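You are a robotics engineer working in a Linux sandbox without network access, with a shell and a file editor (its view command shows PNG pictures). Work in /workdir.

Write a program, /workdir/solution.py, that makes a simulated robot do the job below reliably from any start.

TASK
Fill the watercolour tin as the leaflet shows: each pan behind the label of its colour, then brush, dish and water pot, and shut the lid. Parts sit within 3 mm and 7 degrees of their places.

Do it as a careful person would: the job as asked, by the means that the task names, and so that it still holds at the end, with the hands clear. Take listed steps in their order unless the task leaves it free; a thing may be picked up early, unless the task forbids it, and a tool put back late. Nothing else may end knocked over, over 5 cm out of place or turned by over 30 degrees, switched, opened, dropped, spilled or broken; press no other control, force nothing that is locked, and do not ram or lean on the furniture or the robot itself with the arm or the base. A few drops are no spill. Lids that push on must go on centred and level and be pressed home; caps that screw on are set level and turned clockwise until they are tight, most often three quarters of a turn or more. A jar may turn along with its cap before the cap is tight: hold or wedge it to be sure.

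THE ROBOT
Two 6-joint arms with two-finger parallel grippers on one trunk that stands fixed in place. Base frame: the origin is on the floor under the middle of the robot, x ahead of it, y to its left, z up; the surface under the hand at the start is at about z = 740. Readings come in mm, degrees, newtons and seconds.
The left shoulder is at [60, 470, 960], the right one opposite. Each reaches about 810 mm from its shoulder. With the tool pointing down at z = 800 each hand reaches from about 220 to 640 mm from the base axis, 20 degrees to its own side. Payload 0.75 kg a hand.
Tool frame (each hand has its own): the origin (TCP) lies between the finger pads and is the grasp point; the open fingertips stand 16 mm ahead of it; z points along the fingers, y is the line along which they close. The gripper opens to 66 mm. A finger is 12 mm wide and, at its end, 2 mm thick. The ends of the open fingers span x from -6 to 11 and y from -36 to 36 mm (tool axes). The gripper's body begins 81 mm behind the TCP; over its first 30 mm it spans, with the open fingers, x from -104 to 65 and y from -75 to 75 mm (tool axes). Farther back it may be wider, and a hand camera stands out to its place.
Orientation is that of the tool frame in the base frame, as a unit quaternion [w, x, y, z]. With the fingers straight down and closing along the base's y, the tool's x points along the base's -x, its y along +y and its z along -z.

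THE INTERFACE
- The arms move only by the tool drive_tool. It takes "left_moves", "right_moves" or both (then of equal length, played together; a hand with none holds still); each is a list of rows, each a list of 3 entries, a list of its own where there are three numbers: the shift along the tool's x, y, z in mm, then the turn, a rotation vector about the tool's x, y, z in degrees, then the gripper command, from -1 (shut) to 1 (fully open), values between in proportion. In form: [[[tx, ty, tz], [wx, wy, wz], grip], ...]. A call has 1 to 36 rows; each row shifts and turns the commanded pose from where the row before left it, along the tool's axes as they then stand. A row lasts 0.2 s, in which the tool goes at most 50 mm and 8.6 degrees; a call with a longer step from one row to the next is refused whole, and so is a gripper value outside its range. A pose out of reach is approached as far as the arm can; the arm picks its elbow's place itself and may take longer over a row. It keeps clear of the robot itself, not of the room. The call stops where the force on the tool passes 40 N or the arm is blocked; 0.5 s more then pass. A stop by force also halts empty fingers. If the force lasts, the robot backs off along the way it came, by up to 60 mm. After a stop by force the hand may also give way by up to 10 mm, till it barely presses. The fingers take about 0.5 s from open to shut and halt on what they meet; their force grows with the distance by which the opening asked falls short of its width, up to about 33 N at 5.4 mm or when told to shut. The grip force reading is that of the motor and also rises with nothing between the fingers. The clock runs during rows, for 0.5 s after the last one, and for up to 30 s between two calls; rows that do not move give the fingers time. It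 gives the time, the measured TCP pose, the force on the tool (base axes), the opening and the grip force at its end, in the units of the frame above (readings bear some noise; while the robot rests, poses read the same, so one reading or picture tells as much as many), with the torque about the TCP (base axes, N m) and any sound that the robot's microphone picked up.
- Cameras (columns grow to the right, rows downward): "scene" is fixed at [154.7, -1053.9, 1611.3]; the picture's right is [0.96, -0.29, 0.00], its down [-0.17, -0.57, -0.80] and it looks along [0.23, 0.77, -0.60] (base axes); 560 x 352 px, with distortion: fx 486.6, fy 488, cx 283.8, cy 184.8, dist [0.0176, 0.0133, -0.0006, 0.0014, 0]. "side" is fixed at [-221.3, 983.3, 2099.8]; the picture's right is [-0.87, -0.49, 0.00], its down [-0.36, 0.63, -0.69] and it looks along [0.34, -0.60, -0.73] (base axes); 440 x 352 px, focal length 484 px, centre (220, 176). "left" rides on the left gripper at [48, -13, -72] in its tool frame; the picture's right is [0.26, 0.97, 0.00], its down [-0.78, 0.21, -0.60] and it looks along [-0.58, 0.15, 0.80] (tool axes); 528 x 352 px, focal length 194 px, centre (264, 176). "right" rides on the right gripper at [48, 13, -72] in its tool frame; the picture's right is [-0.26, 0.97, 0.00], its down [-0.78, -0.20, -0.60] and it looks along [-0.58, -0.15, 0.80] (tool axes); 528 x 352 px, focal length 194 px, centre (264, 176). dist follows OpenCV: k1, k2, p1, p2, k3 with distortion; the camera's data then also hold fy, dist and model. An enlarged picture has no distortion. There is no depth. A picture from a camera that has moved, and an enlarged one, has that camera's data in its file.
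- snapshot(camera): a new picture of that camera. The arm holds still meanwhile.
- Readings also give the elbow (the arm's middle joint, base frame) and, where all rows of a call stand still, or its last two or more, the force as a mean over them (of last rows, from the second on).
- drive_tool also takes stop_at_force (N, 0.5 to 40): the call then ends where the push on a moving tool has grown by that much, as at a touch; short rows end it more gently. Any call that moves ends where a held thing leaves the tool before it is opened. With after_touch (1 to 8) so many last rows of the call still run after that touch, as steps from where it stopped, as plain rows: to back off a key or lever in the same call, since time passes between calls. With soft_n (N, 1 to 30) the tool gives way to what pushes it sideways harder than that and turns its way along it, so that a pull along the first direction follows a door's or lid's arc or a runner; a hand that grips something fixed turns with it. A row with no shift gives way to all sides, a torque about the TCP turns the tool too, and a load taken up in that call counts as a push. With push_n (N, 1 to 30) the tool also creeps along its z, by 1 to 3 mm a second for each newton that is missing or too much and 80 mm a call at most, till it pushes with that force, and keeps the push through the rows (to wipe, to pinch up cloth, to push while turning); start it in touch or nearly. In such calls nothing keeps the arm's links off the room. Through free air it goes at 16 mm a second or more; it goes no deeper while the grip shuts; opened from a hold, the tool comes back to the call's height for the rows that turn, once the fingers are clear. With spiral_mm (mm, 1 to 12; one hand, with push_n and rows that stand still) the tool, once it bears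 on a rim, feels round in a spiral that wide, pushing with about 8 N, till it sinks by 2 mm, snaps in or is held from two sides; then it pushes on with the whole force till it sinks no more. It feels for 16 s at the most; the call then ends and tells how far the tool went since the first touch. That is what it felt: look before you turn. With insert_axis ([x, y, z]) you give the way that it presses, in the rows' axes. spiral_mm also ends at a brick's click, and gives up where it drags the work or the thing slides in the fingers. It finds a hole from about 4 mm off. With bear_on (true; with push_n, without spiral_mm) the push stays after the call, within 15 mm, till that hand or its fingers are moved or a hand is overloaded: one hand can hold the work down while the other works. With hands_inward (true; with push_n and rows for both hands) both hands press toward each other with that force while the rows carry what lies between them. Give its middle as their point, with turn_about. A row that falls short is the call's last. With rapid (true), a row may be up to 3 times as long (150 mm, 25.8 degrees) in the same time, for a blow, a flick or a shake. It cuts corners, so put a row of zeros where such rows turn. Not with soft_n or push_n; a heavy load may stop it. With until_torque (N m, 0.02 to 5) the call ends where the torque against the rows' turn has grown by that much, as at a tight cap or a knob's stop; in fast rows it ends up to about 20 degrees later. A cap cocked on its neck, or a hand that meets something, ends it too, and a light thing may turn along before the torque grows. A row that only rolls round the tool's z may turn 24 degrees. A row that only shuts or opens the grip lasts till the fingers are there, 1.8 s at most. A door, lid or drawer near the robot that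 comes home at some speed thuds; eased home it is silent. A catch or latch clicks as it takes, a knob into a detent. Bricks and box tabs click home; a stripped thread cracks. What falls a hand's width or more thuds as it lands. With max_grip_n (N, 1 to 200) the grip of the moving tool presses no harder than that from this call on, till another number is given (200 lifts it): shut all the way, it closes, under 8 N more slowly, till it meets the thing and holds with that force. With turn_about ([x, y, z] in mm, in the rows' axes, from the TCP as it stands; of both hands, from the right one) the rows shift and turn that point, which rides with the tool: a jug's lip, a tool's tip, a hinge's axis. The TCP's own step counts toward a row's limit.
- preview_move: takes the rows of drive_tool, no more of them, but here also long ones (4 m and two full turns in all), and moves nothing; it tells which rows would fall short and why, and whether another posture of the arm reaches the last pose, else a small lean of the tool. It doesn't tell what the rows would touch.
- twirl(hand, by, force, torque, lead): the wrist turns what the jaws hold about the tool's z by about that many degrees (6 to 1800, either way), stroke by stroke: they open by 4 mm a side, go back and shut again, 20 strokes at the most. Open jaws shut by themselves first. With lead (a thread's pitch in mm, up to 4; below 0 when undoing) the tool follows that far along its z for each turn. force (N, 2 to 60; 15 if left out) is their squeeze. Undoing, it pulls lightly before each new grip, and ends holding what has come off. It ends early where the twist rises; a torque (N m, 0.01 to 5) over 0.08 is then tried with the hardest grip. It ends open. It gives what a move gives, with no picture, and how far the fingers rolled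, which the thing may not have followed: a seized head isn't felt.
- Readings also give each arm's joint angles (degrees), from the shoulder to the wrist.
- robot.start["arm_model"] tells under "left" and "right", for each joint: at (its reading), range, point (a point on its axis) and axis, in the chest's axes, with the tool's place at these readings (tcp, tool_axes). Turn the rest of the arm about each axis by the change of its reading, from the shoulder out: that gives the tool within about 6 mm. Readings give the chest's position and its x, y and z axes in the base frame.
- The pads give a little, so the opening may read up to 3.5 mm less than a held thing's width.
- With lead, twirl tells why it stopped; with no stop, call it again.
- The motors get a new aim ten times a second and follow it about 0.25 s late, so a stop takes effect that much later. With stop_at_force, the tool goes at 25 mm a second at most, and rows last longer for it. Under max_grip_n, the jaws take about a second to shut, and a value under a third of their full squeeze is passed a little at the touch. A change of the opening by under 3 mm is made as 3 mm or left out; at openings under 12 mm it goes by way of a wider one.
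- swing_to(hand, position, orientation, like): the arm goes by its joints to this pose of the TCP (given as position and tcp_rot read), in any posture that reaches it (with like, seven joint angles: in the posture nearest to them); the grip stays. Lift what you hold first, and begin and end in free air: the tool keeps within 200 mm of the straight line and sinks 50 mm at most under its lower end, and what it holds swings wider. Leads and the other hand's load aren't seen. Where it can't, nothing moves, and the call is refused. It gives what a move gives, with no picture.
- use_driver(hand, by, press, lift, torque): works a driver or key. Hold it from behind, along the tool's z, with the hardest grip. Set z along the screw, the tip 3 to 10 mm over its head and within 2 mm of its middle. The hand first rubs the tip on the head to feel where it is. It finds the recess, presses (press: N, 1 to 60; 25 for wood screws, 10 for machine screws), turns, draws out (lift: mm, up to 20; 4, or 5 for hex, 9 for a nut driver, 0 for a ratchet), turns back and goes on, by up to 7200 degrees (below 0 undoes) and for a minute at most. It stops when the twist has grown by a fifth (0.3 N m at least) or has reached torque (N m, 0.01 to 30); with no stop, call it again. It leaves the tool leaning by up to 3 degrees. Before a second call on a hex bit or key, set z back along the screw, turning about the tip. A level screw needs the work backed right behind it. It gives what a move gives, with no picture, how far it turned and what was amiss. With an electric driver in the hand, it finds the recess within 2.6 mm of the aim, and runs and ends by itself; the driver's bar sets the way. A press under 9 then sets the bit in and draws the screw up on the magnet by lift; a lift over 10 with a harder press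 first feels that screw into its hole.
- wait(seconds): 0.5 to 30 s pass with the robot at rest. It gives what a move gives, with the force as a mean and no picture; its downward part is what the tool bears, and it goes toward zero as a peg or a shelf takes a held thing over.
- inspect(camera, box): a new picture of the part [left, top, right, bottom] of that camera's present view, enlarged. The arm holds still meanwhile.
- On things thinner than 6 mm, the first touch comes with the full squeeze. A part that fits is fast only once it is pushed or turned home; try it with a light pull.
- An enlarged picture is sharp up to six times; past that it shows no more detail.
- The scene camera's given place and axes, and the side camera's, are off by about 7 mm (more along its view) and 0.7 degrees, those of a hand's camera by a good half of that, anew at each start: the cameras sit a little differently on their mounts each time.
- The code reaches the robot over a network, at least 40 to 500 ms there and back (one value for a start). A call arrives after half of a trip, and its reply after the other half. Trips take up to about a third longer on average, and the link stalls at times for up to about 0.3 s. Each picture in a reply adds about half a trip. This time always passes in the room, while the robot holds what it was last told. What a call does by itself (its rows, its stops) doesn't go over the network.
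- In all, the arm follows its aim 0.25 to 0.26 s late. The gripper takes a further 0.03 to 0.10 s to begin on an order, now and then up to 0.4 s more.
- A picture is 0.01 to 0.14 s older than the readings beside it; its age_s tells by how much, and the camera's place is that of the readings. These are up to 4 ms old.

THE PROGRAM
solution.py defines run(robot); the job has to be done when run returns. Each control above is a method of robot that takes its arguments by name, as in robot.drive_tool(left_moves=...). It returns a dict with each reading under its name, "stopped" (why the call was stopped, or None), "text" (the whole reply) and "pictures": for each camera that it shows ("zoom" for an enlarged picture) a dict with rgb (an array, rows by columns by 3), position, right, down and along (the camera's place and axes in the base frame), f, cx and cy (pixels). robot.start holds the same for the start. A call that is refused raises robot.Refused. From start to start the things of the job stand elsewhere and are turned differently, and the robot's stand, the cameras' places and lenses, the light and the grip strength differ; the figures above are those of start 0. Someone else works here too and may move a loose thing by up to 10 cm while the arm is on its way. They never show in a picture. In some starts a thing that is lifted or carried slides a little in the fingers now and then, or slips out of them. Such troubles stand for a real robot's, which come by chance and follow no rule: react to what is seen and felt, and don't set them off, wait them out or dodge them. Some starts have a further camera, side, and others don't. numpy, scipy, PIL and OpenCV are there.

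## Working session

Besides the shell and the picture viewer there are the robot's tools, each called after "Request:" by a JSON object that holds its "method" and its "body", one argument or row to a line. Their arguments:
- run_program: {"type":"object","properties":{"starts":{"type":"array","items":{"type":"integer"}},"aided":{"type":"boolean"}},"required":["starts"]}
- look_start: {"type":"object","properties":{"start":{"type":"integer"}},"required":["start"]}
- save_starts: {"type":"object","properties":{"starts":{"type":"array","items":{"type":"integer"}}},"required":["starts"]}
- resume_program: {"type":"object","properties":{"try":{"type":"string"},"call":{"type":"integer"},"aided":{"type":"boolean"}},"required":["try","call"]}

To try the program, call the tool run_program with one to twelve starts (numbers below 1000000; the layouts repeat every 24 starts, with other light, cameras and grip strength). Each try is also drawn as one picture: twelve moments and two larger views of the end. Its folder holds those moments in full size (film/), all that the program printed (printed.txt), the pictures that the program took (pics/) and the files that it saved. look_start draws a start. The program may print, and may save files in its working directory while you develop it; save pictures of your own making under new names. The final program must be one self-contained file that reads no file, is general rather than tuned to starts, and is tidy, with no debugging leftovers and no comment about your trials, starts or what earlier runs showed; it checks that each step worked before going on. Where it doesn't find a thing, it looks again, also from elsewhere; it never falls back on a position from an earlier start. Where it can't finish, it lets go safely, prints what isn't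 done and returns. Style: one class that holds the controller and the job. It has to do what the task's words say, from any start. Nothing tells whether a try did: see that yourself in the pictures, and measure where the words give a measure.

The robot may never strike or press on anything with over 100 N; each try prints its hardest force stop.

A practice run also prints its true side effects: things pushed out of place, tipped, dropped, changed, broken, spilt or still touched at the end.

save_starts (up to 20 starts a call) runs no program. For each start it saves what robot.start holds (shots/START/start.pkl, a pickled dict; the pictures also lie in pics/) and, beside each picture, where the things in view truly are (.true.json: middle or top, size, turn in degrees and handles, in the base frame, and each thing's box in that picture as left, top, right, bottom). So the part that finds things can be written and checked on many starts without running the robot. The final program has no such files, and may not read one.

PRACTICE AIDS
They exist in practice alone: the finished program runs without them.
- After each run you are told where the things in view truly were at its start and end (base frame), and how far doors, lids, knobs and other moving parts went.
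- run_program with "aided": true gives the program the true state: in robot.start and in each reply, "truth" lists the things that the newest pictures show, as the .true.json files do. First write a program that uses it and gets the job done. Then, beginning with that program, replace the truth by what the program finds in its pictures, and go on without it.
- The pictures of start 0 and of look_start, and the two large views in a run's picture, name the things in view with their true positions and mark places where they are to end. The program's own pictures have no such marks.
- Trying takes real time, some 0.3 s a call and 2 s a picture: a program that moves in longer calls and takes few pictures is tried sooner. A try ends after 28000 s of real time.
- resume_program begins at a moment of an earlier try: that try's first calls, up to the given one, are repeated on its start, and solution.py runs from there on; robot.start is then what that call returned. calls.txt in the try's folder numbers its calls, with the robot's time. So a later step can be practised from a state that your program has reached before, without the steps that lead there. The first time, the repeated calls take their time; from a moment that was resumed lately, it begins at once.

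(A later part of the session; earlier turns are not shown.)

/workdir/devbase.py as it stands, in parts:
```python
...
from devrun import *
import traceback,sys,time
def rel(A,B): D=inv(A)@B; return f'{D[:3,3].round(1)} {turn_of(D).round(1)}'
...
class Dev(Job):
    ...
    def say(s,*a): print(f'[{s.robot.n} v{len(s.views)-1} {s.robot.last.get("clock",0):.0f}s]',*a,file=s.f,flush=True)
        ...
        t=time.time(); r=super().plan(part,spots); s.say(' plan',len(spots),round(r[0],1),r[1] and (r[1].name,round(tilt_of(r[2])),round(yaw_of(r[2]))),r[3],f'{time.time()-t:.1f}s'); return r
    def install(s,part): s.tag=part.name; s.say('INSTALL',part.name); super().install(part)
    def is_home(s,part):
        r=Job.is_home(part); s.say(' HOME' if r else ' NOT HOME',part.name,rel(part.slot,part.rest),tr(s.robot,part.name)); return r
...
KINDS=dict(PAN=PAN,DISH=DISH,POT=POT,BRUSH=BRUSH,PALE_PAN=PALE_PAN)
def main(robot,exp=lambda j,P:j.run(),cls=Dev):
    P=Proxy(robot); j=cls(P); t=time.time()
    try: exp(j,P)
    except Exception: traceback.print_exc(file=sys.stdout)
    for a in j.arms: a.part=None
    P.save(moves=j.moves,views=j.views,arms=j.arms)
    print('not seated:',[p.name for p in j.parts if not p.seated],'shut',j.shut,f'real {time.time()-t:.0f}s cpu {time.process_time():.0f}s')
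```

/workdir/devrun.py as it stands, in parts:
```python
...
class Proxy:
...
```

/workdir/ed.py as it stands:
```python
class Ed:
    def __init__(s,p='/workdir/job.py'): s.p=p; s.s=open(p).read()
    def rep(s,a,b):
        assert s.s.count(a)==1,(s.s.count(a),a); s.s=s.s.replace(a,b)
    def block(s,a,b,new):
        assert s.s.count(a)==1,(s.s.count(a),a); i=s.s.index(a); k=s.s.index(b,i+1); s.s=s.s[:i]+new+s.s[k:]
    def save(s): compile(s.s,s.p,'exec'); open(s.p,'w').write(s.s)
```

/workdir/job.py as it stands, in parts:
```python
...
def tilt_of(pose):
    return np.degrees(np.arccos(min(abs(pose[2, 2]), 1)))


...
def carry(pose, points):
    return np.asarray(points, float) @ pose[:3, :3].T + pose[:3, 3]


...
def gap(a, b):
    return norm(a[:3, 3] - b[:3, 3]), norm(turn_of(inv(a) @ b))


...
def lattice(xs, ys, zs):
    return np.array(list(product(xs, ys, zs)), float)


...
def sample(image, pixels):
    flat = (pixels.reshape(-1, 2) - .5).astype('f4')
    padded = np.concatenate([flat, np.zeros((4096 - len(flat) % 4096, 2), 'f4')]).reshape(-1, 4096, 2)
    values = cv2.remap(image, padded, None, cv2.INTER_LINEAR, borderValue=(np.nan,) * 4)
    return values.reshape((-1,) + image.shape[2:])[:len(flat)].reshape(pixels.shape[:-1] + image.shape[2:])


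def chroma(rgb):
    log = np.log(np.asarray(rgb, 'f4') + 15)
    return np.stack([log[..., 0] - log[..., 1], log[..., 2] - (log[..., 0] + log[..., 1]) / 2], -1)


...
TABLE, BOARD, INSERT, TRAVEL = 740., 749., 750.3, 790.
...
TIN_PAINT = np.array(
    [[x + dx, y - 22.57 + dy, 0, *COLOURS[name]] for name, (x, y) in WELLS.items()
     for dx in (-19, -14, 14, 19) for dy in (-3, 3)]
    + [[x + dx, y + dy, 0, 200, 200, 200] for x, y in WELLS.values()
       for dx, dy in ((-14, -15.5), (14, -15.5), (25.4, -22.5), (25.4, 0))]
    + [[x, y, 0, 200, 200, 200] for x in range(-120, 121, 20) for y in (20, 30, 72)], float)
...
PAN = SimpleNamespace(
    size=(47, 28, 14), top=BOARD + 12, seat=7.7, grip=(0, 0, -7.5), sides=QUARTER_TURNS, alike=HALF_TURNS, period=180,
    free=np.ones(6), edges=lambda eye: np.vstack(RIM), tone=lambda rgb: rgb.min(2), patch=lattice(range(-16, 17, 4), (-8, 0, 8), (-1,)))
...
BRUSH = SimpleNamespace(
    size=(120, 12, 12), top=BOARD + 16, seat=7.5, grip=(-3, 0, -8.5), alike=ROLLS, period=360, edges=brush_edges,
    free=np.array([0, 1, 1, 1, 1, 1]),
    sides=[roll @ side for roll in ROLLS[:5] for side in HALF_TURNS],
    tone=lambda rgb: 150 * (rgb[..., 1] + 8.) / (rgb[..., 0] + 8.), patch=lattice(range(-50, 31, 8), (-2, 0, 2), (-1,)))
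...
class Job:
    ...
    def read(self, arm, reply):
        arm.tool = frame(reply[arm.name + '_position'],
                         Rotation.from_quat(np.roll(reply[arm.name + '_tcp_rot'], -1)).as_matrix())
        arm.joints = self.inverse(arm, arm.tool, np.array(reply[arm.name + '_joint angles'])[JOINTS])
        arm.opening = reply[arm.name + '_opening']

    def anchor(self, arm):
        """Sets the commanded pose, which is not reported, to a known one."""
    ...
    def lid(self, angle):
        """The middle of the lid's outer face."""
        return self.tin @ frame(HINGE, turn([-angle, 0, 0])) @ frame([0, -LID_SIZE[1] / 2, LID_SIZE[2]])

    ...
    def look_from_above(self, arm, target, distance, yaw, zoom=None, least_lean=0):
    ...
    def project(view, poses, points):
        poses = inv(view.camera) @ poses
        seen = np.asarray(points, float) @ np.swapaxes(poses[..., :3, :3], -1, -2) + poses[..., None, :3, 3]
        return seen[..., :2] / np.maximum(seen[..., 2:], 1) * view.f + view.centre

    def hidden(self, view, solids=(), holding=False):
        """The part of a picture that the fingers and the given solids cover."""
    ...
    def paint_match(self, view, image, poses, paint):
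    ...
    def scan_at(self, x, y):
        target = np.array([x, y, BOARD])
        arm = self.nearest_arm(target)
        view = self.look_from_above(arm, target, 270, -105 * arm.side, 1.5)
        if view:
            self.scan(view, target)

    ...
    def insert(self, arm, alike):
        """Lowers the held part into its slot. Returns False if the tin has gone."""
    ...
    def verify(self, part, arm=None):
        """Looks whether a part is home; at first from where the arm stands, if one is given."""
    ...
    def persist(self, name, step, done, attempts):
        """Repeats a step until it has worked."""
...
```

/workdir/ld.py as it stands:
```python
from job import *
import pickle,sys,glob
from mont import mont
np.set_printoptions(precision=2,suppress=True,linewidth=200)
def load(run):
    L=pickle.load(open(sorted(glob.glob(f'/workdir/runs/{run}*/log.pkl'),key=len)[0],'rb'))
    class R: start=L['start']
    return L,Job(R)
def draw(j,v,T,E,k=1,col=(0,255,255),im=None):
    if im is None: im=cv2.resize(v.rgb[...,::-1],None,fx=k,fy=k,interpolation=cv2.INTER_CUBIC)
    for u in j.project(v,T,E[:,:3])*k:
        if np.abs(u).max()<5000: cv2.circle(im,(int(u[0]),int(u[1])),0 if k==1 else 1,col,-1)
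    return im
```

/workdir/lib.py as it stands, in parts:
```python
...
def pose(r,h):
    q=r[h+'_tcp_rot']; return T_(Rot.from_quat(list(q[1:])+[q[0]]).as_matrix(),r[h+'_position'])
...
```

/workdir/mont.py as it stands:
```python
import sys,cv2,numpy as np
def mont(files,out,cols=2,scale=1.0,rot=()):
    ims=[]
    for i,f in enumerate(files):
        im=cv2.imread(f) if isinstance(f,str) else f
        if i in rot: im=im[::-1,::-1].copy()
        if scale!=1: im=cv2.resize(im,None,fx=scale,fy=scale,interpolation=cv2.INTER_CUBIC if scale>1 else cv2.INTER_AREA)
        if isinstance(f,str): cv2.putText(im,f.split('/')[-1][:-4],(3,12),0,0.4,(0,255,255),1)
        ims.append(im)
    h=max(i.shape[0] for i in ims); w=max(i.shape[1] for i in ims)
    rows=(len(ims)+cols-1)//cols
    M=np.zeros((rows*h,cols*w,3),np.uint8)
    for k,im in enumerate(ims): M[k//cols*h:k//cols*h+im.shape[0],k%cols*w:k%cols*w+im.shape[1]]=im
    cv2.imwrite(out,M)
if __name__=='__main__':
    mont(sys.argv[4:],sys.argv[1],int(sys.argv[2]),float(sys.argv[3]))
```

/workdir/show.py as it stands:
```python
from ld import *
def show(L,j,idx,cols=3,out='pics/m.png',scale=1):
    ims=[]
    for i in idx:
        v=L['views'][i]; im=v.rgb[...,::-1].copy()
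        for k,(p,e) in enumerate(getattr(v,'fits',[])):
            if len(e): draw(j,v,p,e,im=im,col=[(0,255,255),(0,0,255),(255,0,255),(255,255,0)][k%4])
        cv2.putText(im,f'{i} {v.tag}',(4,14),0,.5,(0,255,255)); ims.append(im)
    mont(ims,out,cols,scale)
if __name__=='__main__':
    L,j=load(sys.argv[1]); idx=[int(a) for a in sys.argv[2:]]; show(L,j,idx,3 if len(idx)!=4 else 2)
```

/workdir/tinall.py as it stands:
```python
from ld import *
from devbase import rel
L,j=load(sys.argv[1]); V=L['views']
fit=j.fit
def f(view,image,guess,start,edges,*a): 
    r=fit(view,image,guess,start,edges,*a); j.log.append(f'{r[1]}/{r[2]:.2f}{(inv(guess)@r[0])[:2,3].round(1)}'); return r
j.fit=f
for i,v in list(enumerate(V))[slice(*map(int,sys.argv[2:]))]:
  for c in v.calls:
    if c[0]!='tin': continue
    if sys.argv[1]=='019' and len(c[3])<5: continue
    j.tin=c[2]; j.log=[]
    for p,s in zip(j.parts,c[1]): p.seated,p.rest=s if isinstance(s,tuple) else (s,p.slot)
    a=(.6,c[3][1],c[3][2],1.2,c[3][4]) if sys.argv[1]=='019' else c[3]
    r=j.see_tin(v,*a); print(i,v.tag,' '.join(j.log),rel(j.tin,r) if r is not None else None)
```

View /workdir/pics/m.png

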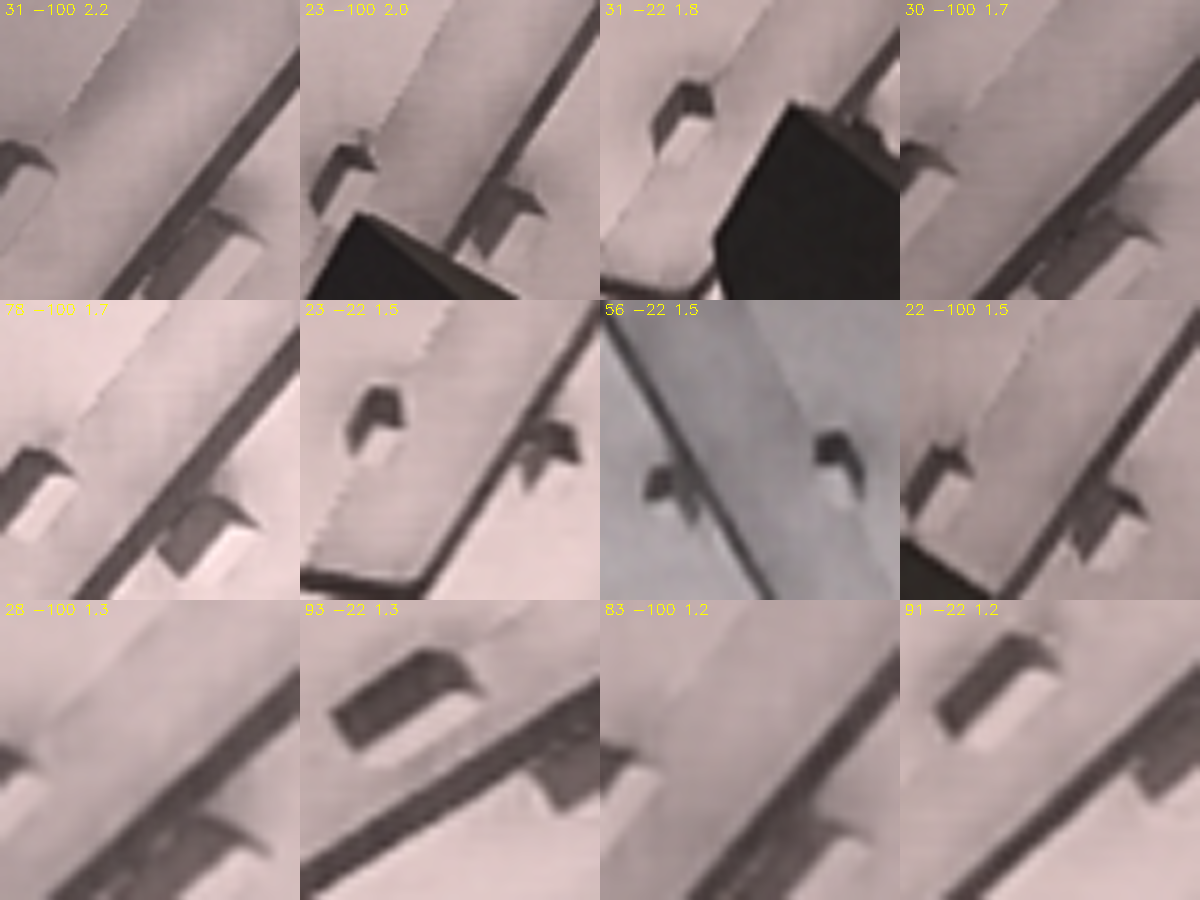

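```bash
cd /workdir && cat > /tmp/e.py <<'EOF'
from ed import Ed
e=Ed()
e.rep("top=BOARD + 16, seat=7.5,","top=BOARD + 16, seat=8.7,")
e.rep("tilt_of(error) < (1.8 if part.kind is BRUSH else 4.5)","tilt_of(error) < 4.5")
e.rep("min(stop + 2.5, depth - 1.3)","min(stop + 2.5, 5)")
e.rep("if match < .6 or len(edges) < 30:","if match < .3 or len(edges) < 30:")
e.rep('''            if hits >= 30 and share > .55 and self.paint_match(view, colours, pose[None] @ inv(pivot), paint) > .8 * match:
''','''            painted = self.paint_match(view, colours, pose[None] @ inv(pivot), paint)
            if hits >= 30 and share > (.55 if painted > .6 else .75) and painted > .7 * match:
''')
e.save()
EOF
python /tmp/e.py; python tinall.py 026_start9 120 160 | cut -c1-150|head -14;  python tinall.py 026_start3 110 150 | cut -c1-150|head -14; grep -E "INSTALL dish" runs/026_start*/trace.txt
```

```text
121 brush see_both 136/0.93[ 1.  -0.4] 136/0.93[ 1.  -0.4] 138/0.93[ 1.  -0.5] [ 0.9 -0.3 -0.6] [ 0.1 -0.1  0.1]
123 brush see_both 94/0.94[-0.1 -0.2] 97/0.99[-0.1 -0.3] 92/0.95[-0.1 -0.2] [-0.1 -0.1  1.2] [0.1 0.1 0.3]
124 brush verify 48/0.89[-0.6 -0.1] 50/0.75[-3.3 -0.1] 47/0.92[-0.6 -0.1] [-0.7  0.2 -0.6] [ 0.1 -0.1  0.3]
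125 brush look_from_above 81/0.94[ 0.3 -0.1] 66/0.74[-1.2 -0.1] 81/0.94[ 0.3 -0.1] [ 0.4 -0.3 -0.3] [-0.  -0.1 -0.3]
130 dish see_both 309/0.98[-0.1 -0.3] 308/0.99[-0.1 -0.3] 311/0.98[-0.1 -0.3] [-0.1 -0.2 -0.1] [-0.2  0.1 -0.1]
132 dish see_both 53/0.96[ 0.2 -0.4] 35/0.61[-0.3  2. ] 61/0.97[ 0.2 -0.3] None
133 dish look_from_above 155/0.88[1.8 1.3] 157/0.88[1.7 1.3] 155/0.88[1.7 1.3] [ 1.7  1.3 -0.6] [ 0.1 -0.   0. ]
135 dish see_both 303/0.97[-1.9 -1.1] 310/0.99[-2.  -1.1] 311/0.98[-2.  -1.1] [-1.9 -1.1  0.7] [-0.1  0.1 -0. ]
137 dish see_both 62/0.97[ 0.1 -0.5] 41/0.69[-0.4  1.8] 62/0.97[ 0.1 -0.5] None
138 dish look_from_above 151/0.84[1.6 0.9] 151/0.84[1.6 0.9] 151/0.84[1.6 0.9] [ 1.6  0.9 -0.7] [ 0.2 -0.1  0. ]
140 dish see_both 302/0.97[-1.7 -1.1] 306/0.99[-1.7 -1.1] 310/0.98[-1.7 -1.1] [-1.7 -1.   0.6] [-0.2  0.1 -0. ]
142 dish see_both 54/0.98[ 0.2 -0.4] 28/0.42[4.5 3.3] 64/0.98[ 0.2 -0.3] None
143 dish look_from_above 163/0.89[1.5 1.8] 163/0.90[1.4 1.8] 161/0.89[1.4 1.8] [ 1.4  1.8 -0.6] [ 0.1 -0.1  0.1]
145 dish see_both 309/0.94[-1.5 -1.4] 317/0.98[-1.5 -1.4] 316/0.96[-1.5 -1.4] [-1.5 -1.4  0.8] [-0.1  0.  -0.1]
112 brush see_both 155/0.99[ 0.1 -0.9] 155/0.95[ 0.1 -0.9] 148/0.97[ 0.1 -1. ] [ 0.1 -0.9 -0.4] [-0.2  0.1 -0. ]
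118 brush see_both 61/0.34[0.2 1. ] 174/0.91[-0.1 10.2] 172/0.91[-0.  10.2] [-0.3 11.1  0.7] [ 0.4 -0.1  0.7]
120 brush see_both 176/0.68[0.2 0.1] 165/0.66[0.2 0.1] 174/0.67[0.2 0.1] [ 0.2  0.  -0.7] [ 0.1  0.1 -0.1]
122 brush see_both 77/0.31[0.1 0.1] 138/0.61[-2.5 -5. ] 145/0.61[-2.5 -5. ] [-2.8 -4.  -0.3] [-0.1  0.1  0.8]
124 brush see_both 173/0.65[0.4 0.2] 150/0.55[1.9 0.1] 171/0.64[0.4 0.2] [0.4 0.3 0.7] [-0.1 -0.2  0.1]
126 brush see_both 149/0.60[-0.8  0. ] 156/0.64[-0.8  0. ] 161/0.63[-0.8  0. ] [-0.7 -0.3 -0.2] [ 0.1  0.1 -0.3]
127 brush verify 47/0.45[-0.8  0. ] 91/0.81[-0.3 -4.7] 90/0.78[-0.3 -4.7] [-0.6 -3.9  0.2] [-0.2 -0.1  0.7]
132 dish see_both 115/0.35[-0.1  0.5] 262/0.86[  0.1 -12.3] 264/0.86[  0.1 -12.3] [  0.4 -11.8  -0.1] [-0.3 -0.2 -0.7]
134 dish see_both 64/0.96[ 0.  -0.3] 24/0.44[-3.2  3. ] 64/0.96[ 0.  -0.3] None
135 dish look_from_above 209/0.90[1.6 0.2] 206/0.88[1.7 0.2] 202/0.87[1.7 0.2] [ 1.6  0.2 -1. ] [ 0.2 -0.2 -0. ]
137 dish see_both 296/0.91[-1.6 -0.3] 294/0.92[-1.6 -0.3] 290/0.91[-1.6 -0.3] [-1.6 -0.3  1.5] [-0.2  0.3 -0. ]
139 dish see_both 64/0.97[-0.3  0. ] 26/0.41[-4.1  3.3] 64/0.96[-0.3  0. ] None
140 dish look_from_above 193/0.81[1.6 0.4] 194/0.82[1.6 0.4] 193/0.82[1.6 0.4] [ 1.5  0.4 -1.2] [ 0.2 -0.2  0.1]
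142 dish see_both 293/0.91[-2.1 -0.3] 296/0.94[-2.1 -0.3] 299/0.93[-2.1 -0.3] [-2.1 -0.3  0.9] [-0.2  0.2 -0.1]
runs/026_start3/trace.txt:[418 v127 635s] INSTALL dish
runs/026_start3/trace.txt:[474 v155 725s] INSTALL dish
runs/026_start3/trace.txt:[521 v180 796s] INSTALL dish
runs/026_start9/trace.txt:[404 v125 680s] INSTALL dish
runs/026_start9/trace.txt:[459 v153 774s] INSTALL dish
runs/026_start9/trace.txt:[506 v178 854s] INSTALL dish
```

```bash
cd /workdir && sed -n '/INSTALL brush/,/INSTALL dish/p' runs/026_start3/trace.txt | grep -v see_hold | cut -c1-220 | head -50; python show.py 026_start3 118 120 122 124 126 127;  grep -E "HOME|TROUBLE|lower" runs/026_start3/trace.txt | cut -c1-200 | head -30
```

```text
[351 v107 534s] INSTALL brush
[351 v107 534s]  plan 0 70.8 ('right', 30, 0) True 0.1s
[351 v107 534s]  plan 21 44.5 ('right', 0, 180) False 0.1s
[353 v108 541s]   part confirm 130 0.98 0.29 [-1.3  0.2  1.2] [-0.   0.   0.2] z766.2
[354 v108 544s]   ease fetch z772.7 [ 0.4 -1.  -0.5] [3.6, 1.3, -0.9] 
[355 v109 544s]   part confirm 110 0.94 0.24 [ 0.3 -0.   0.1] [-0.   0.   0.1] z766.3
[356 v109 548s]   ease fetch z757.8 [-0.9 -1.8  0.2] [-2.8, -0.7, -0.3] 
[359 v110 551s]   part fetch 26 0.52 0.14 [-0. -0.  0.] [ 0. -0. -0.] z795.0
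[361 v111 555s]   part see_both 38 0.78 0.12 [ 0. -0.  0.] [0. 0. 0.] z796.3
[362 v112 555s]   tin see_both OK 149 0.97 0.34 [ 0.1 -0.9 -0.4] [-0.2  0.1 -0. ] z749.9 tilt0.3
[364 v112 561s]   ease set_down z740.1 [1.3 1.5 4.3] [1.2, 1.1, 2.7] 
[368 v113 566s]   part confirm 96 0.77 0.31 [ 0.6 -0.7  0.6] [-0.   0.   0.4] z752.6
[368 v113 566s] INSTALL brush
[368 v113 566s]  plan 0 11.6 ('left', 0, 180) True 0.1s
[371 v114 576s]   part confirm 122 0.92 0.33 [ 0.1 11.6  1.4] [0.  0.  0.4] z753.9
[372 v114 579s]   ease fetch z760.4 [ 0.8 -0.4  3.2] [-5.9, 10.2, -0.1] 
[373 v115 579s]   part confirm 97 0.83 0.29 [-0.4 -0.3 -0.1] [-0.  0.  0.] z753.8
[374 v115 582s]   ease fetch z745.3 [-0.5  0.4 -1.9] [-1.0, 2.1, -0.2] 
[377 v116 586s]   part fetch 46 0.67 0.19 [ 0. -0.  0.] [0. 0. 0.] z779.3
[379 v117 588s]   part see_both 50 0.69 0.18 [0. 0. 0.] [-0.  0.  0.] z790.0
[380 v118 588s]   tin see_both OK 169 0.91 0.31 [-0.3 11.1  0.7] [ 0.4 -0.1  0.7] z750.6 tilt0.1
[382 v118 594s]   ease insert z763.4 [-0.5  0.7 -0.6] [-1.1, 1.4, -0.6] 
[383 v119 594s]   part see_both 60 0.88 0.18 [ 0. -0.  0.] [ 0.  0. -0.] z773.1
[384 v120 594s]   tin see_both OK 168 0.66 0.15 [ 0.2  0.  -0.7] [ 0.1  0.1 -0.1] z750.0 tilt0.3
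[391 v120 602s]   lower 3.3 (0.1 0.1 -0.5|2) (-0.4 0.6 -2.3|2) (-0.3 0.8 -0.1|3) (0.2 -0.6 1.6|6) (0.6 -0.8 3.6|6) (0.9 -1.1 5.8|9)
[393 v120 606s]   ease insert z762.9 [ 0.4 -0.6  0.6] [-6.8, 7.8, -0.7] 
[394 v121 606s]   part see_both 53 0.75 0.18 [ 0. -0. -0.] [ 0. -0.  0.] z773.8
[395 v122 606s]   tin see_both OK 118 0.51 0.15 [-2.8 -4.  -0.3] [-0.1  0.1  0.8] z749.8 tilt0.3
[396 v122 610s]   ease insert z762.6 [-0.2  0.3 -4.3] [8.9, -8.9, -1.1] 
[397 v123 610s]   part see_both 57 0.8 0.18 [ 0. -0.  0.] [ 0. -0.  0.] z768.6
[398 v124 610s]   tin see_both OK 154 0.58 0.14 [0.4 0.3 0.7] [-0.1 -0.2  0.1] z750.3 tilt0.4
[403 v124 616s]   lower 4.5 (1.1 -1.2 1.2|2) (-0.6 -0.4 -0.4|3) (0.3 -0.5 2.1|3) (0.2 -0.9 4.0|5)
[405 v124 620s]   ease insert z763.0 [ 0.4 -0.6 -1.3] [5.8, -7.5, -1.2] 
[406 v125 620s]   part see_both 51 0.75 0.18 [ 0. -0.  0.] [ 0. -0. -0.] z772.0
[407 v126 620s]   tin see_both OK 153 0.62 0.17 [-0.7 -0.3 -0.2] [ 0.1  0.1 -0.3] z750.2 tilt0.2
[414 v126 629s]   lower 3.1 (0.3 -1.2 2.4|-4) (-0.1 0.6 -1.1|2) (-0.5 1.1 -0.6|4) (0.4 0.1 1.7|6) (0.7 -0.3 3.1|9) (0.8 -0.5 5.6|9)
[418 v127 635s]   tin verify OK 91 0.77 0.27 [-0.6 -3.8  0.1] [-0.2 -0.   0.7] z750.3 tilt0.1
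[418 v127 635s]   part verify 115 0.97 0.27 [ 1.4 -0.2  1.8] [-0.  -1.3 -0.4] z759.6
[418 v127 635s]  HOME brush [ 1.4 -0.2  1.8] [-0.  -1.3 -0.4] TRUE [481.0, 51.0, 753.0] tilt 90 off [2.2 0.8] dyaw 0.0 tin [420.0, 2.0] -99.0
[418 v127 635s] INSTALL dish
[59 v22 99s]   lower 0.2 (0.7 -0.5 -0.3|1) (1.3 -0.9 0.3|2) (1.0 -0.5 1.0|2) (-0.7 -0.4 -0.5|2) (-0.2 -0.5 -0.8|2) (0.8 -1.3 0.4|1) (0.6 -0.6 0.2|3) (0.9 -0.6 2.4|8) (1.0 -0.8 3.7|3)
[63 v23 104s]  HOME blue [ 0.2 -0.1 -0.2] [-0.3 -0.5  0.2] TRUE [443.0, 97.0, 751.0] tilt 0 off [ 0.4 -0.6] dyaw 1.0 tin [426.0, -3.0] -101.0
[88 v30 137s]   lower -0.3 (-0.5 1.0 -1.4|1) (-0.4 0.6 0.7|3) (-0.3 0.4 -0.2|3) (-0.3 0.2 0.5|2) (-0.2 -0.0 -0.6|3) (-0.3 0.5 -1.4|2) (0.2 -0.6 0.7|4) (0.9 -1.5 3.0|13) (0.8 -1.4 3.2|12)
[92 v31 143s]  HOME teal [0.8 0.5 0. ] [-0.1 -0.2  0.1] TRUE [434.0, 46.0, 751.0] tilt 0 off [0.3 0.1] dyaw 0.0 tin [426.0, -4.0] -101.0
[116 v38 180s]   lower 0.3 (0.5 -1.4 -0.9|2) (1.4 0.1 0.9|2) (0.8 0.6 0.8|2) (-0.1 -0.2 0.5|2) (-0.6 -0.5 0.9|2) (-0.4 -0.3 1.8|3) (0.3 0.6 3.8|6)
[120 v39 185s]  HOME green [ 0.5  0.5 -0.1] [ 0.3  0.  -0. ] TRUE [426.0, -3.0, 751.0] tilt 0 off [0.2 0.8] dyaw 0.0 tin [427.0, -3.0] -101.0
[162 v52 257s]   lower 1.9 (-2.5 -1.3 -3.5|1) (-2.0 0.3 0.9|2) (-0.4 1.0 0.9|2) (0.0 -0.3 0.1|3) (0.3 0.6 0.3|2) (0.7 1.0 2.8|4) (0.9 1.3 5.4|10)
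[166 v53 262s]  HOME brown [-0.5  0.6 -0.1] [-0.1 -0.2  0.1] TRUE [417.0, -52.0, 751.0] tilt 0 off [0.1 1.5] dyaw 0.0 tin [427.0, -2.0] -101.0
[209 v66 334s]   lower -0.3 (0.4 0.7 0.7|2) (0.6 0.9 -0.5|3) (-0.2 0.4 -1.5|3) (0.2 0.2 -0.1|3) (-0.0 0.1 -0.1|3) (-0.7 -0.3 0.3|3) (-0.6 -0.5 1.2|4) (0.2 0.9 3.2|5)
[213 v67 339s]  HOME white [-0.5  0.4  0.3] [ 0.2 -0.2 -0.1] TRUE [407.0, -101.0, 751.0] tilt 0 off [-0.8  1.1] dyaw 0.0 tin [427.0, -2.0] -101.0
[238 v74 375s]   lower 0.3 (-0.1 0.3 -0.8|1) (0.3 -0.0 -0.6|2) (0.1 -1.2 0.2|3) (-0.2 -0.4 -0.7|1) (-0.0 -1.0 1.1|3) (-0.4 -0.3 0.7|6) (0.1 -0.8 3.2|6) (0.3 -0.8 3.8|15)
[242 v75 381s]  HOME yellow [0.5 0.4 0.2] [ 0.1  0.1 -0. ] TRUE [401.0, 105.0, 751.0] tilt 0 off [1.7 0.9] dyaw 0.0 tin [427.0, -2.0] -101.0
[265 v82 413s]   lower 1.4 (0.4 0.0 1.9|2) (0.7 -0.4 1.9|3) (-0.1 0.7 -0.2|2) (-0.3 0.9 -0.6|3) (0.3 -0.9 0.4|2) (0.3 -1.0 2.3|9) (0.4 -1.0 4.9|11)
[269 v83 418s]  HOME orange [ 0.7 -0.2 -0.4] [-0.4 -0.6 -0.2] TRUE [391.0, 56.0, 751.0] tilt 0 off [0.8 0.4] dyaw 0.0 tin [427.0, -2.0] -101.0
[292 v90 449s]   lower 1.6 (-1.3 1.0 -1.9|2) (-0.4 0.8 -1.2|2) (0.3 0.4 -0.2|2) (0.1 -0.1 -0.5|4) (-0.3 -0.5 0.6|7) (-0.3 -0.9 3.2|5) (-0.1 -0.8 5.1|11)
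[296 v91 455s]  HOME red [-0.1 -0.5 -0.3] [-0.3 -0.5 -0.3] TRUE [381.0, 7.0, 751.0] tilt 0 off [-0.1 -0.1] dyaw 0.0 tin [427.0, -2.0] -101.0
[318 v98 486s]   lower 1.9 (0.7 -0.8 1.8|2) (-0.0 0.2 -0.8|2) (0.4 -0.5 -0.5|2) (0.4 -1.0 1.0|10) (0.5 -1.0 3.4|12) (0.6 -1.4 5.4|12)
[322 v99 492s]  HOME pink [ 0.2 -0.1  0.2] [ 0.2 -0.2  0.1] TRUE [372.0, -44.0, 751.0] tilt 0 off [-0.2  0.6] dyaw 0.0 tin [427.0, -3.0] -101.0
[347 v106 529s]   lower 0.6 (0.3 0.9 1.0|2) (0.4 0.3 0.1|1) (-0.8 -1.3 -0.9|2) (-0.2 0.6 -0.8|2) (-0.4 -0.6 -1.2|2) (0.2 0.1 1.5|3) (0.6 0.4 3.6|5) (0.7 0.5 4.1|17)
[351 v107 534s]  HOME purple [-0.5  0.6 -0.2] [-0.1 -0.3 -0. ] TRUE [363.0, -93.0, 751.0] tilt 0 off [-1.2  1.1] dyaw 0.0 tin [427.0, -3.0] -101.0
[391 v120 602s]   lower 3.3 (0.1 0.1 -0.5|2) (-0.4 0.6 -2.3|2) (-0.3 0.8 -0.1|3) (0.2 -0.6 1.6|6) (0.6 -0.8 3.6|6) (0.9 -1.1 5.8|9)
[403 v124 616s]   lower 4.5 (1.1 -1.2 1.2|2) (-0.6 -0.4 -0.4|3) (0.3 -0.5 2.1|3) (0.2 -0.9 4.0|5)
[414 v126 629s]   lower 3.1 (0.3 -1.2 2.4|-4) (-0.1 0.6 -1.1|2) (-0.5 1.1 -0.6|4) (0.4 0.1 1.7|6) (0.7 -0.3 3.1|9) (0.8 -0.5 5.6|9)
[418 v127 635s]  HOME brush [ 1.4 -0.2  1.8] [-0.  -1.3 -0.4] TRUE [481.0, 51.0, 753.0] tilt 90 off [2.2 0.8] dyaw 0.0 tin [420.0, 2.0] -99.0
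[472 v155 721s] TROUBLE it could not be brought to its place 43.1
[519 v180 793s] TROUBLE it could not be brought to its place 42.8
[566 v205 864s] TROUBLE it could not be brought to its place 42.8
```

View /workdir/pics/m.png

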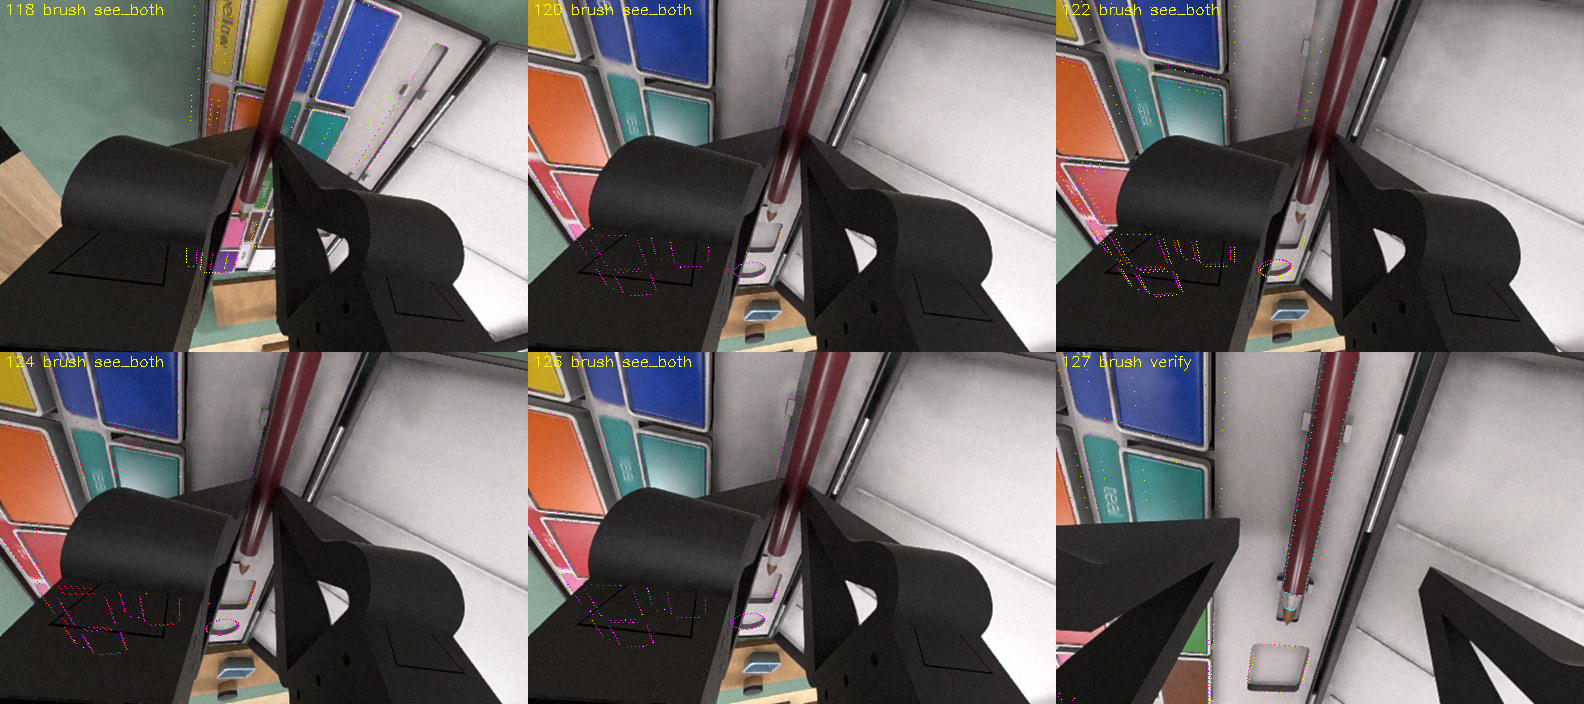

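```bash
cd /workdir && cat > /tmp/e.py <<'EOF'
from ed import Ed
e=Ed()
e.block('''        solids, y = list(solids), view.opening / 2''','''        mask = np.zeros(view.rgb''','''        solids, y = list(solids), view.opening / 2
        for s in (-1, 1):
            if not holding or s * carry(inv(view.hand), view.camera[:3, 3])[1] > y:
                solids += [(view.hand, (np.array(block) + [0, y, 0]) * [1, s, 1]) for block in FINGER_BLOCKS]
''')
e.rep('''BODY = np.vstack(''','''FINGER_BLOCKS = (((5, 0, 0), (-5, 0, 0), (5, 2, 0), (14, 23, -45), (14, 0, -45), (-24, 0, -50), (-24, 30, -50)),
                 [*lattice((-45, 6), (4, 52), (-50, -70)), *lattice((8,), (18, 52), (-42,)), (-90, 4, -70)])
BODY = np.vstack(''')
e.save()
EOF
python /tmp/e.py; cat > /tmp/v.py <<'EOF'
import sys; sys.path.insert(0,'/workdir')
from ld import *
L,j=load('026_start3'); V=L['views']; ims=[]
for i in (120,134,2,11,22,38):
    v=V[i]; im=cv2.convertScaleAbs(v.rgb[...,::-1],alpha=1.6,beta=20); m=j.hidden(v).astype('u1')
    im[cv2.morphologyEx(m,cv2.MORPH_GRADIENT,np.ones((2,2)))>0]=(0,255,255); cv2.putText(im,f'{i} {v.opening}',(4,14),0,.5,(0,255,255)); ims.append(im)
mont(ims,'pics/m.png',3,1)
EOF
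python /tmp/v.py
```

```text
(no output)
```

View /workdir/pics/m.png

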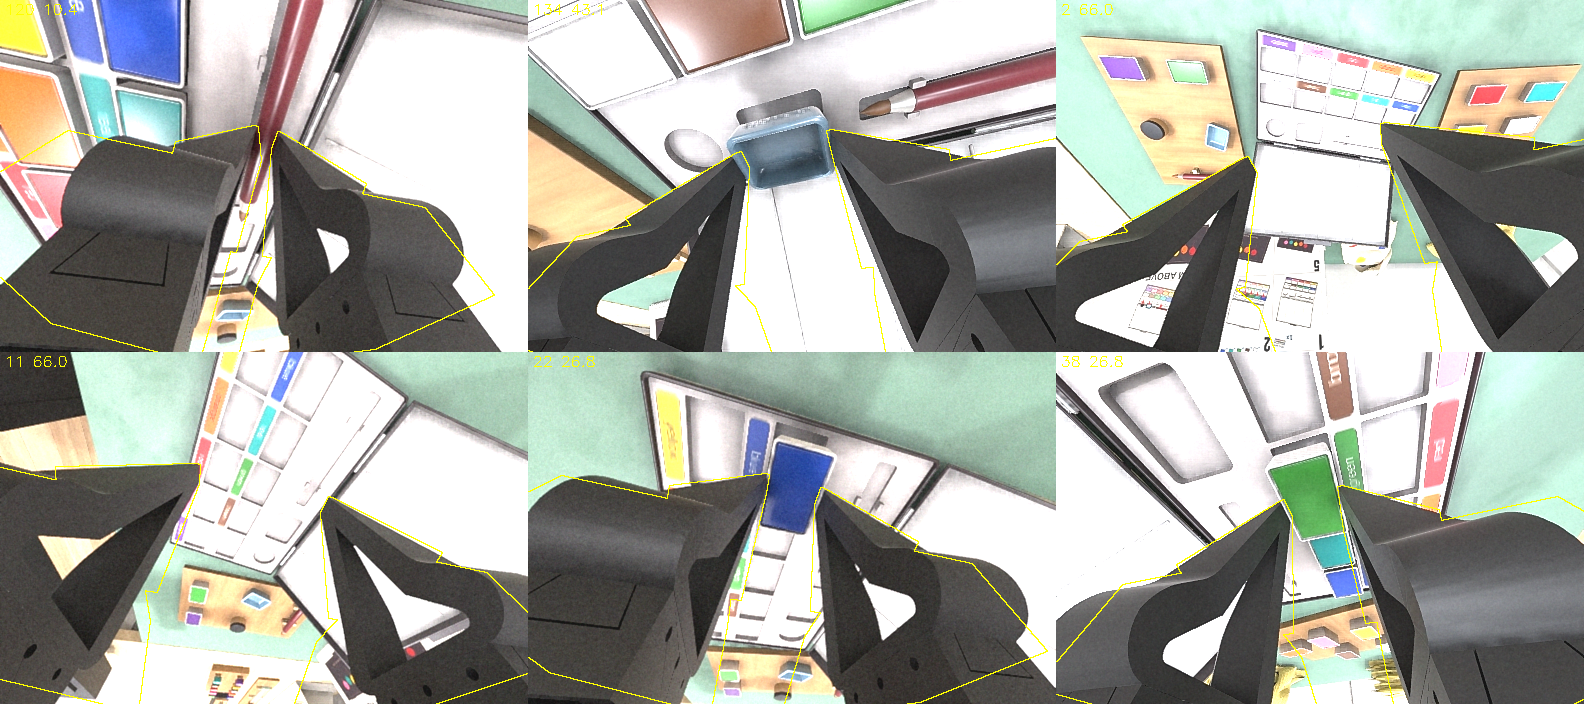

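```bash
cd /workdir && cat > /tmp/e.py <<'EOF'
from ed import Ed
e=Ed()
e.block('''FINGER_BLOCKS =''','''BODY = np.vstack(''','''FINGER_BLOCKS = (((5, 0, 0), (-5, 0, 0), (5, 2, 0), (14, 23, -45), (14, 0, -45), (-24, 3, -50), (-24, 30, -50)),
                 [*lattice((-120, 6), (10, 58), (-52, -70)), (6, 18, -40), (6, 56, -40)])
''')
e.save()
EOF
python /tmp/e.py; cat > /tmp/v.py <<'EOF'
import sys; sys.path.insert(0,'/workdir')
from ld import *
L,j=load('026_start9'); V=L['views']
v=V[132]; c=[c for c in v.calls if c[0]=='tin'][0]; j.tin=c[2]
for p,s in zip(j.parts,c[1]): p.seated,p.rest=s
paint = np.vstack([TIN_PAINT] + [[[*point, *part.paint] for point in carry(part.slot, part.kind.patch[::4])] for part in j.parts if part.seated and part.kind is PAN])
col=chroma(cv2.GaussianBlur(v.rgb,(0,0),1)); col[j.hidden(v,c[3][4])]=np.nan
s=sample(col,j.project(v,j.tin,paint[:,:3])); ok=np.isfinite(s[:,0])
for p,a in zip(paint[ok],s[ok]):
    w=chroma(p[3:])
    if norm(a-w)>.25: print(p[:3],a,w)
print(ok.sum(),j.paint_match(v,col,j.tin[None],paint))
EOF
python /tmp/v.py
```

```text
[8.  6.2 6.7] [-0.13 -0.05] [-0.75 -0.44]
[38.9 -1.8  6.7] [ 0.21 -0.15] [ 0.36 -0.47]
43 [0.28]
```

```bash
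cd /workdir && cat > /tmp/e.py <<'EOF'
from ed import Ed
e=Ed()
e.rep("if match < .3 or len(edges) < 30:","if len(edges) < 30:")
e.block("            painted = self.paint_match","        return best[1]",'''            painted, away = self.paint_match(view, colours, pose[None] @ inv(pivot), paint), gap(pose, guess)[0]
            if hits >= 30 and (share > .55 and painted > max(.6, .8 * match) or share > .8 and away < 6 and match < .8):
                best = max(best, (share - .02 * min(away / shift, 3) ** 2, pose @ inv(pivot)), key=lambda fit: fit[0])
''')
e.save()
EOF
python /tmp/e.py; python tinall.py 026_start9 120 140 | cut -c1-150|head -14;  python tinall.py 026_start3 110 140 | cut -c1-150|head -14; cat devrun.py | head -60; sed -n '400,408p' runs/026_start9/calls.txt
```

```text
121 brush see_both 145/0.94[ 1.  -0.5] 144/0.93[ 1.  -0.5] 146/0.94[ 1.  -0.5] [ 0.9 -0.3 -0.6] [ 0.1 -0.1  0.2]
123 brush see_both 99/0.94[-0.1 -0.2] 100/0.97[-0.1 -0.2] 86/0.83[-1.6 -0.4] [-0.2 -0.   1.2] [0.1 0.1 0.3]
124 brush verify 52/0.91[-0.6 -0.1] 53/0.76[-3.3 -0.1] 52/0.88[-0.6 -0.1] [-0.7  0.1 -0.5] [ 0.1 -0.1  0.2]
125 brush look_from_above 81/0.94[ 0.3 -0.1] 66/0.74[-1.2 -0.1] 81/0.94[ 0.3 -0.1] [ 0.4 -0.3 -0.3] [-0.  -0.1 -0.3]
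130 dish see_both 319/0.95[-0.1 -0.3] 318/0.96[-0.1 -0.3] 322/0.95[-0.1 -0.3] [-0.1 -0.2 -0. ] [-0.2  0.1 -0.1]
132 dish see_both 53/0.96[ 0.2 -0.4] 35/0.60[-0.3  2. ] 62/0.97[ 0.2 -0.3] [ 0.1 -0.4  0.3] [0.2 0.1 0.1]
133 dish look_from_above 155/0.88[1.8 1.3] 155/0.88[1.7 1.3] 155/0.88[1.7 1.3] [ 1.7  1.3 -0.6] [ 0.1 -0.   0. ]
135 dish see_both 315/0.94[-2.  -1.1] 320/0.95[-2.  -1.1] 321/0.95[-2.  -1.1] [-2.  -1.1  0.7] [-0.1  0.1 -0. ]
137 dish see_both 63/0.97[ 0.1 -0.5] 29/0.48[4.  1.9] 64/0.97[ 0.1 -0.5] [ 0.  -0.6  0.3] [0.2 0.  0.2]
138 dish look_from_above 153/0.84[1.6 0.9] 152/0.84[1.6 0.9] 152/0.84[1.6 0.9] [ 1.6  0.9 -0.7] [ 0.2 -0.1  0. ]
112 brush see_both 173/0.98[ 0.1 -0.9] 174/0.95[ 0.1 -0.9] 167/0.97[ 0.1 -0.9] [ 0.1 -0.9 -0.3] [-0.2  0.2  0. ]
118 brush see_both 55/0.31[0.1 1.2] 180/0.91[-0.  10.3] 182/0.91[-0.  10.3] [-0.3 11.2  0.7] [ 0.4 -0.1  0.8]
120 brush see_both 98/0.85[0.2 0.1] 102/0.83[0.2 0.1] 94/0.84[0.2 0.1] [ 0.2  0.1 -0.5] [-0.1  0.  -0. ]
122 brush see_both 42/0.39[-0.6 -0.3] 88/0.91[-2.5 -5. ] 86/0.90[-2.5 -5. ] [-2.8 -4.2 -0.2] [-0.2 -0.   0.6]
124 brush see_both 95/0.84[0.4 0.2] 82/0.71[2.  0.1] 90/0.83[0.4 0.1] [0.4 0.3 0.7] [-0.1 -0.2  0.1]
126 brush see_both 91/0.85[-0.8  0. ] 99/0.80[-0.8  0. ] 88/0.83[-0.8  0. ] [-0.7 -0.3 -0.1] [-0.   0.1 -0.3]
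127 brush verify 58/0.53[-0.9  0.2] 101/0.83[-0.3 -4.7] 100/0.81[-0.3 -4.7] [-0.5 -3.9  0.1] [-0.1 -0.1  0.7]
132 dish see_both 115/0.34[-0.1  0.4] 265/0.86[  0.1 -12.3] 267/0.85[  0.1 -12.3] [  0.4 -11.8  -0.1] [-0.3 -0.2 -0.7]
134 dish see_both 64/0.96[ 0.  -0.3] 20/0.32[-3.1  3. ] 65/0.96[ 0.  -0.3] [-0.1 -0.4  0. ] [0.1 0.2 0.2]
135 dish look_from_above 210/0.89[1.6 0.2] 209/0.87[1.7 0.2] 210/0.88[1.7 0.2] [ 1.6  0.3 -1.1] [ 0.1 -0.2 -0. ]
137 dish see_both 303/0.89[-1.6 -0.3] 300/0.91[-1.6 -0.3] 302/0.90[-1.6 -0.3] [-1.6 -0.3  1.5] [-0.3  0.3 -0. ]
139 dish see_both 65/0.97[-0.3  0. ] 26/0.41[-4.1  3.3] 66/0.96[-0.3  0. ] [-0.3 -0.  -0.4] [0.2 0.1 0.1]
import pickle, numpy as np, time
np.set_printoptions(precision=2,suppress=True,linewidth=200)
class Proxy:
    def __init__(s,robot):
        s._r=robot; s.start=robot.start; s.Refused=robot.Refused; s.log=[]; s.n=0; s.truth={}; s.last=robot.start; s._t(robot.start)
    def _t(s,r):
        for t in r.get('truth') or []: s.truth[t['name'].replace(' refill pan','').split()[-1]]=t
    def __getattr__(s,n):
        f=getattr(s._r,n)
        def g(**kw):
            s.n+=1; r=f(**kw); s.log.append((n,kw,{k:v for k,v in r.items() if k not in('pictures','truth')})); s._t(r)
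            if 'left_position' in r: s.last=r
            return r
        return g
    def save(s,**extra): pickle.dump(dict(start=s.start,log=s.log,**extra),open('log.pkl','wb'))
400 675.1 s drive_tool
401 677.0 s drive_tool
402 677.4 s inspect
403 680.3 s drive_tool
404 680.6 s inspect
405 684.3 s drive_tool
406 684.7 s inspect
407 688.0 s drive_tool
408 688.4 s inspect
```

```bash
cd /workdir && cat > /tmp/e.py <<'EOF'
from ed import Ed
e=Ed('/workdir/devbase.py')
e.rep("    def install(s,part): s.tag=part.name; s.say('INSTALL',part.name); super().install(part)\n",
'''    def install(s,part): s.tag=part.name; s.say('INSTALL',part.name); s.checkpoint(); super().install(part)
    def raise_lid(s): s.tag='lid'; s.say('RAISE'); s.checkpoint(); super().raise_lid()
    def press_lid(s): s.tag='lid'; s.say('PRESS'); s.checkpoint(); super().press_lid()
    points=None
    def checkpoint(s):
        if s.points is None: s.points={}
        strip=lambda o,*k:{a:copy.deepcopy(b) for a,b in vars(o).items() if a not in k}
        s.points[s.robot.n]=dict(parts=[strip(p,'kind') for p in s.parts],arms=[dict(strip(a,'part'),part=a.part and a.part.name) for a in s.arms],arm=s.arm.name,
            job={k:getattr(s,k) for k in ('tin','surveyed','mat','lid_angle','shut')})
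    def restore(s,c):
        for p,d in zip(s.parts,c['parts']): vars(p).update(d)
        for a,d in zip(s.arms,c['arms']): vars(a).update(d); a.part=a.part and [p for p in s.parts if p.name==a.part][0]
        vars(s).update(c['job']); s.arm=[a for a in s.arms if a.name==c['arm']][0]
''')
e.rep("import traceback,sys,time","import traceback,sys,time,copy,glob")
e.rep("def main(robot,exp=lambda j,P:j.run(),cls=Dev):\n    P=Proxy(robot); j=cls(P); t=time.time()\n",
'''def main(robot,exp=lambda j,P:j.run(),cls=Dev,resume=None):
    P=Proxy(robot); t=time.time()
    if resume:
        P.old=pickle.load(open(f'/workdir/runs/{resume[0]}/log.pkl','rb')); P.start=P.old['start']; P.n=resume[1]
    j=cls(P)
    if resume and resume[1] in (P.old.get('points') or {}): j.restore(P.old['points'][resume[1]])
''')
e.rep("arms=j.arms)","arms=j.arms,points=j.points)")
e.save()
EOF
python /tmp/e.py; cat > solution.py <<'EOF'
import sys; sys.path.insert(0,'/workdir')
from devbase import *
def exp(j,P):
    L=P.old; v=L['views'][130]; c=[c for c in v.calls if c[0]=='tin'][0]; j.tin=j.surveyed=c[2]; j.mat=L['views'][133]
    for p,s in zip(j.parts,c[1]): p.seated,p.rest=s
    j.arms=L['arms']; j.arm=j.arms[1]
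    for arm in j.arms: arm.grip=1.; j.read(arm,P.wait(seconds=.5)); j.anchor(arm)
    j.scan_at(450,-320)
    for part in j.parts:
        if not j.persist(part.name, lambda: j.install(part), lambda: part.seated, 3): return
    j.tag='check'
    for part in j.parts: j.verify(part)
    j.tag='lid'
    j.raise_lid()
    for yaw in (-90,-45): j.look_from_above(j.arm,j.lid(56)[:3,3],260,yaw*j.arm.side,1.3); j.say(P.truth['lid'],P.truth['tin'])
    j.press_lid()
    for yaw,d in ((-90,250),(-45,300),(0,300)): j.look_from_above(j.arm,j.lid(0)[:3,3],d,yaw*j.arm.side,1.5); j.say(P.truth['lid'],P.truth['tin'])
def run(robot): main(robot,exp,resume=('026_start9',404))
EOF
```

```text
(no output)
```

Request:
{"method": "resume_program", "body": {
  "try": "026_start9",
  "call": 404,
  "aided": true
}}

```text
start 9: the program ran to its end; ended at 984 s after 183 calls; force stops 0; side effects: travel pot is still touched; picture: runs/027_start9/film.png
truly, at the start (base frame, mm): watercolour tin middle [416.0, -57.0, 747.0], turned -94.0 degrees; teal refill pan middle [371.0, 243.0, 756.0], turned -80.0 degrees; red refill pan middle [387.0, 160.0, 756.0], turned -80.0 degrees; white refill pan middle [432.0, 254.0, 756.0], turned -80.0 degrees; yellow refill pan middle [443.0, 187.0, 756.0], turned 122.0 degrees; brown refill pan middle [493.0, 265.0, 756.0], turned -80.0 degrees; pink refill pan middle [509.0, 183.0, 756.0], turned -80.0 degrees; blue refill pan middle [554.0, 276.0, 756.0], turned -80.0 degrees; orange refill pan middle [569.0, 194.0, 756.0], turned -80.0 degrees; green refill pan middle [379.0, -289.0, 756.0], turned -86.0 degrees; purple refill pan middle [385.0, -373.0, 756.0], turned -86.0 degrees; travel brush middle [567.0, -313.0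, 760.0], turned 5.0 degrees; small blue dish middle [461.0, -263.0, 756.0], turned -57.0 degrees; little water pot middle [485.0, -367.0, 758.0], turned 144.0 degrees; pan board middle [470.0, 218.0, 744.0], turned -80.0 degrees; watercolour tin lid middle [561.0, -66.0, 802.0], turned to 135.0 degrees (shut 0.0, open 135.0)
truly, at the end (base frame, mm): watercolour tin middle [418.0, -60.0, 747.0], turned -93.0 degrees; teal refill pan middle [419.0, -9.0, 751.0], turned -93.0 degrees; red refill pan middle [372.0, -58.0, 751.0], turned -93.0 degrees; white refill pan middle [411.0, -161.0, 751.0], turned -93.0 degrees; yellow refill pan middle [378.0, 44.0, 751.0], turned 87.0 degrees; brown refill pan middle [413.0, -111.0, 751.0], turned -93.0 degrees; pink refill pan middle [369.0, -108.0, 751.0], turned -93.0 degrees; blue refill pan middle [422.0, 42.0, 751.0], turned -93.0 degrees; orange refill pan middle [374.0, -7.0, 751.0], turned -93.0 degrees; green refill pan middle [417.0, -60.0, 751.0], turned -93.0 degrees; purple refill pan middle [366.0, -159.0, 751.0], turned -94.0 degrees; travel brush middle [473.0, -2.0, 753.0], turned -3.0 degrees; small blue dish middle [467.0, -105.0, 751.0], turned -93.0 degrees; little water pot middle [332.0, -60.0, 967.0], turned 156.0 degrees; folded yellow t-shirt middle [431.0, 511.0, 792.0], turned -90.0 degrees; folded yellow t-shirt middle [437.0, 505.0, 771.0], turned -89.0 degrees
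truly, parts that move: watercolour tin lid turns from 0 (shut) to 135 (open) degrees: 135 at the start, 135 to 135 on the way, 135 at the end
pot: it could not be brought to its place
pot: it could not be brought to its place
pot: it could not be brought to its place
not seated: ['pot'] shut False real 160s cpu 30s
```

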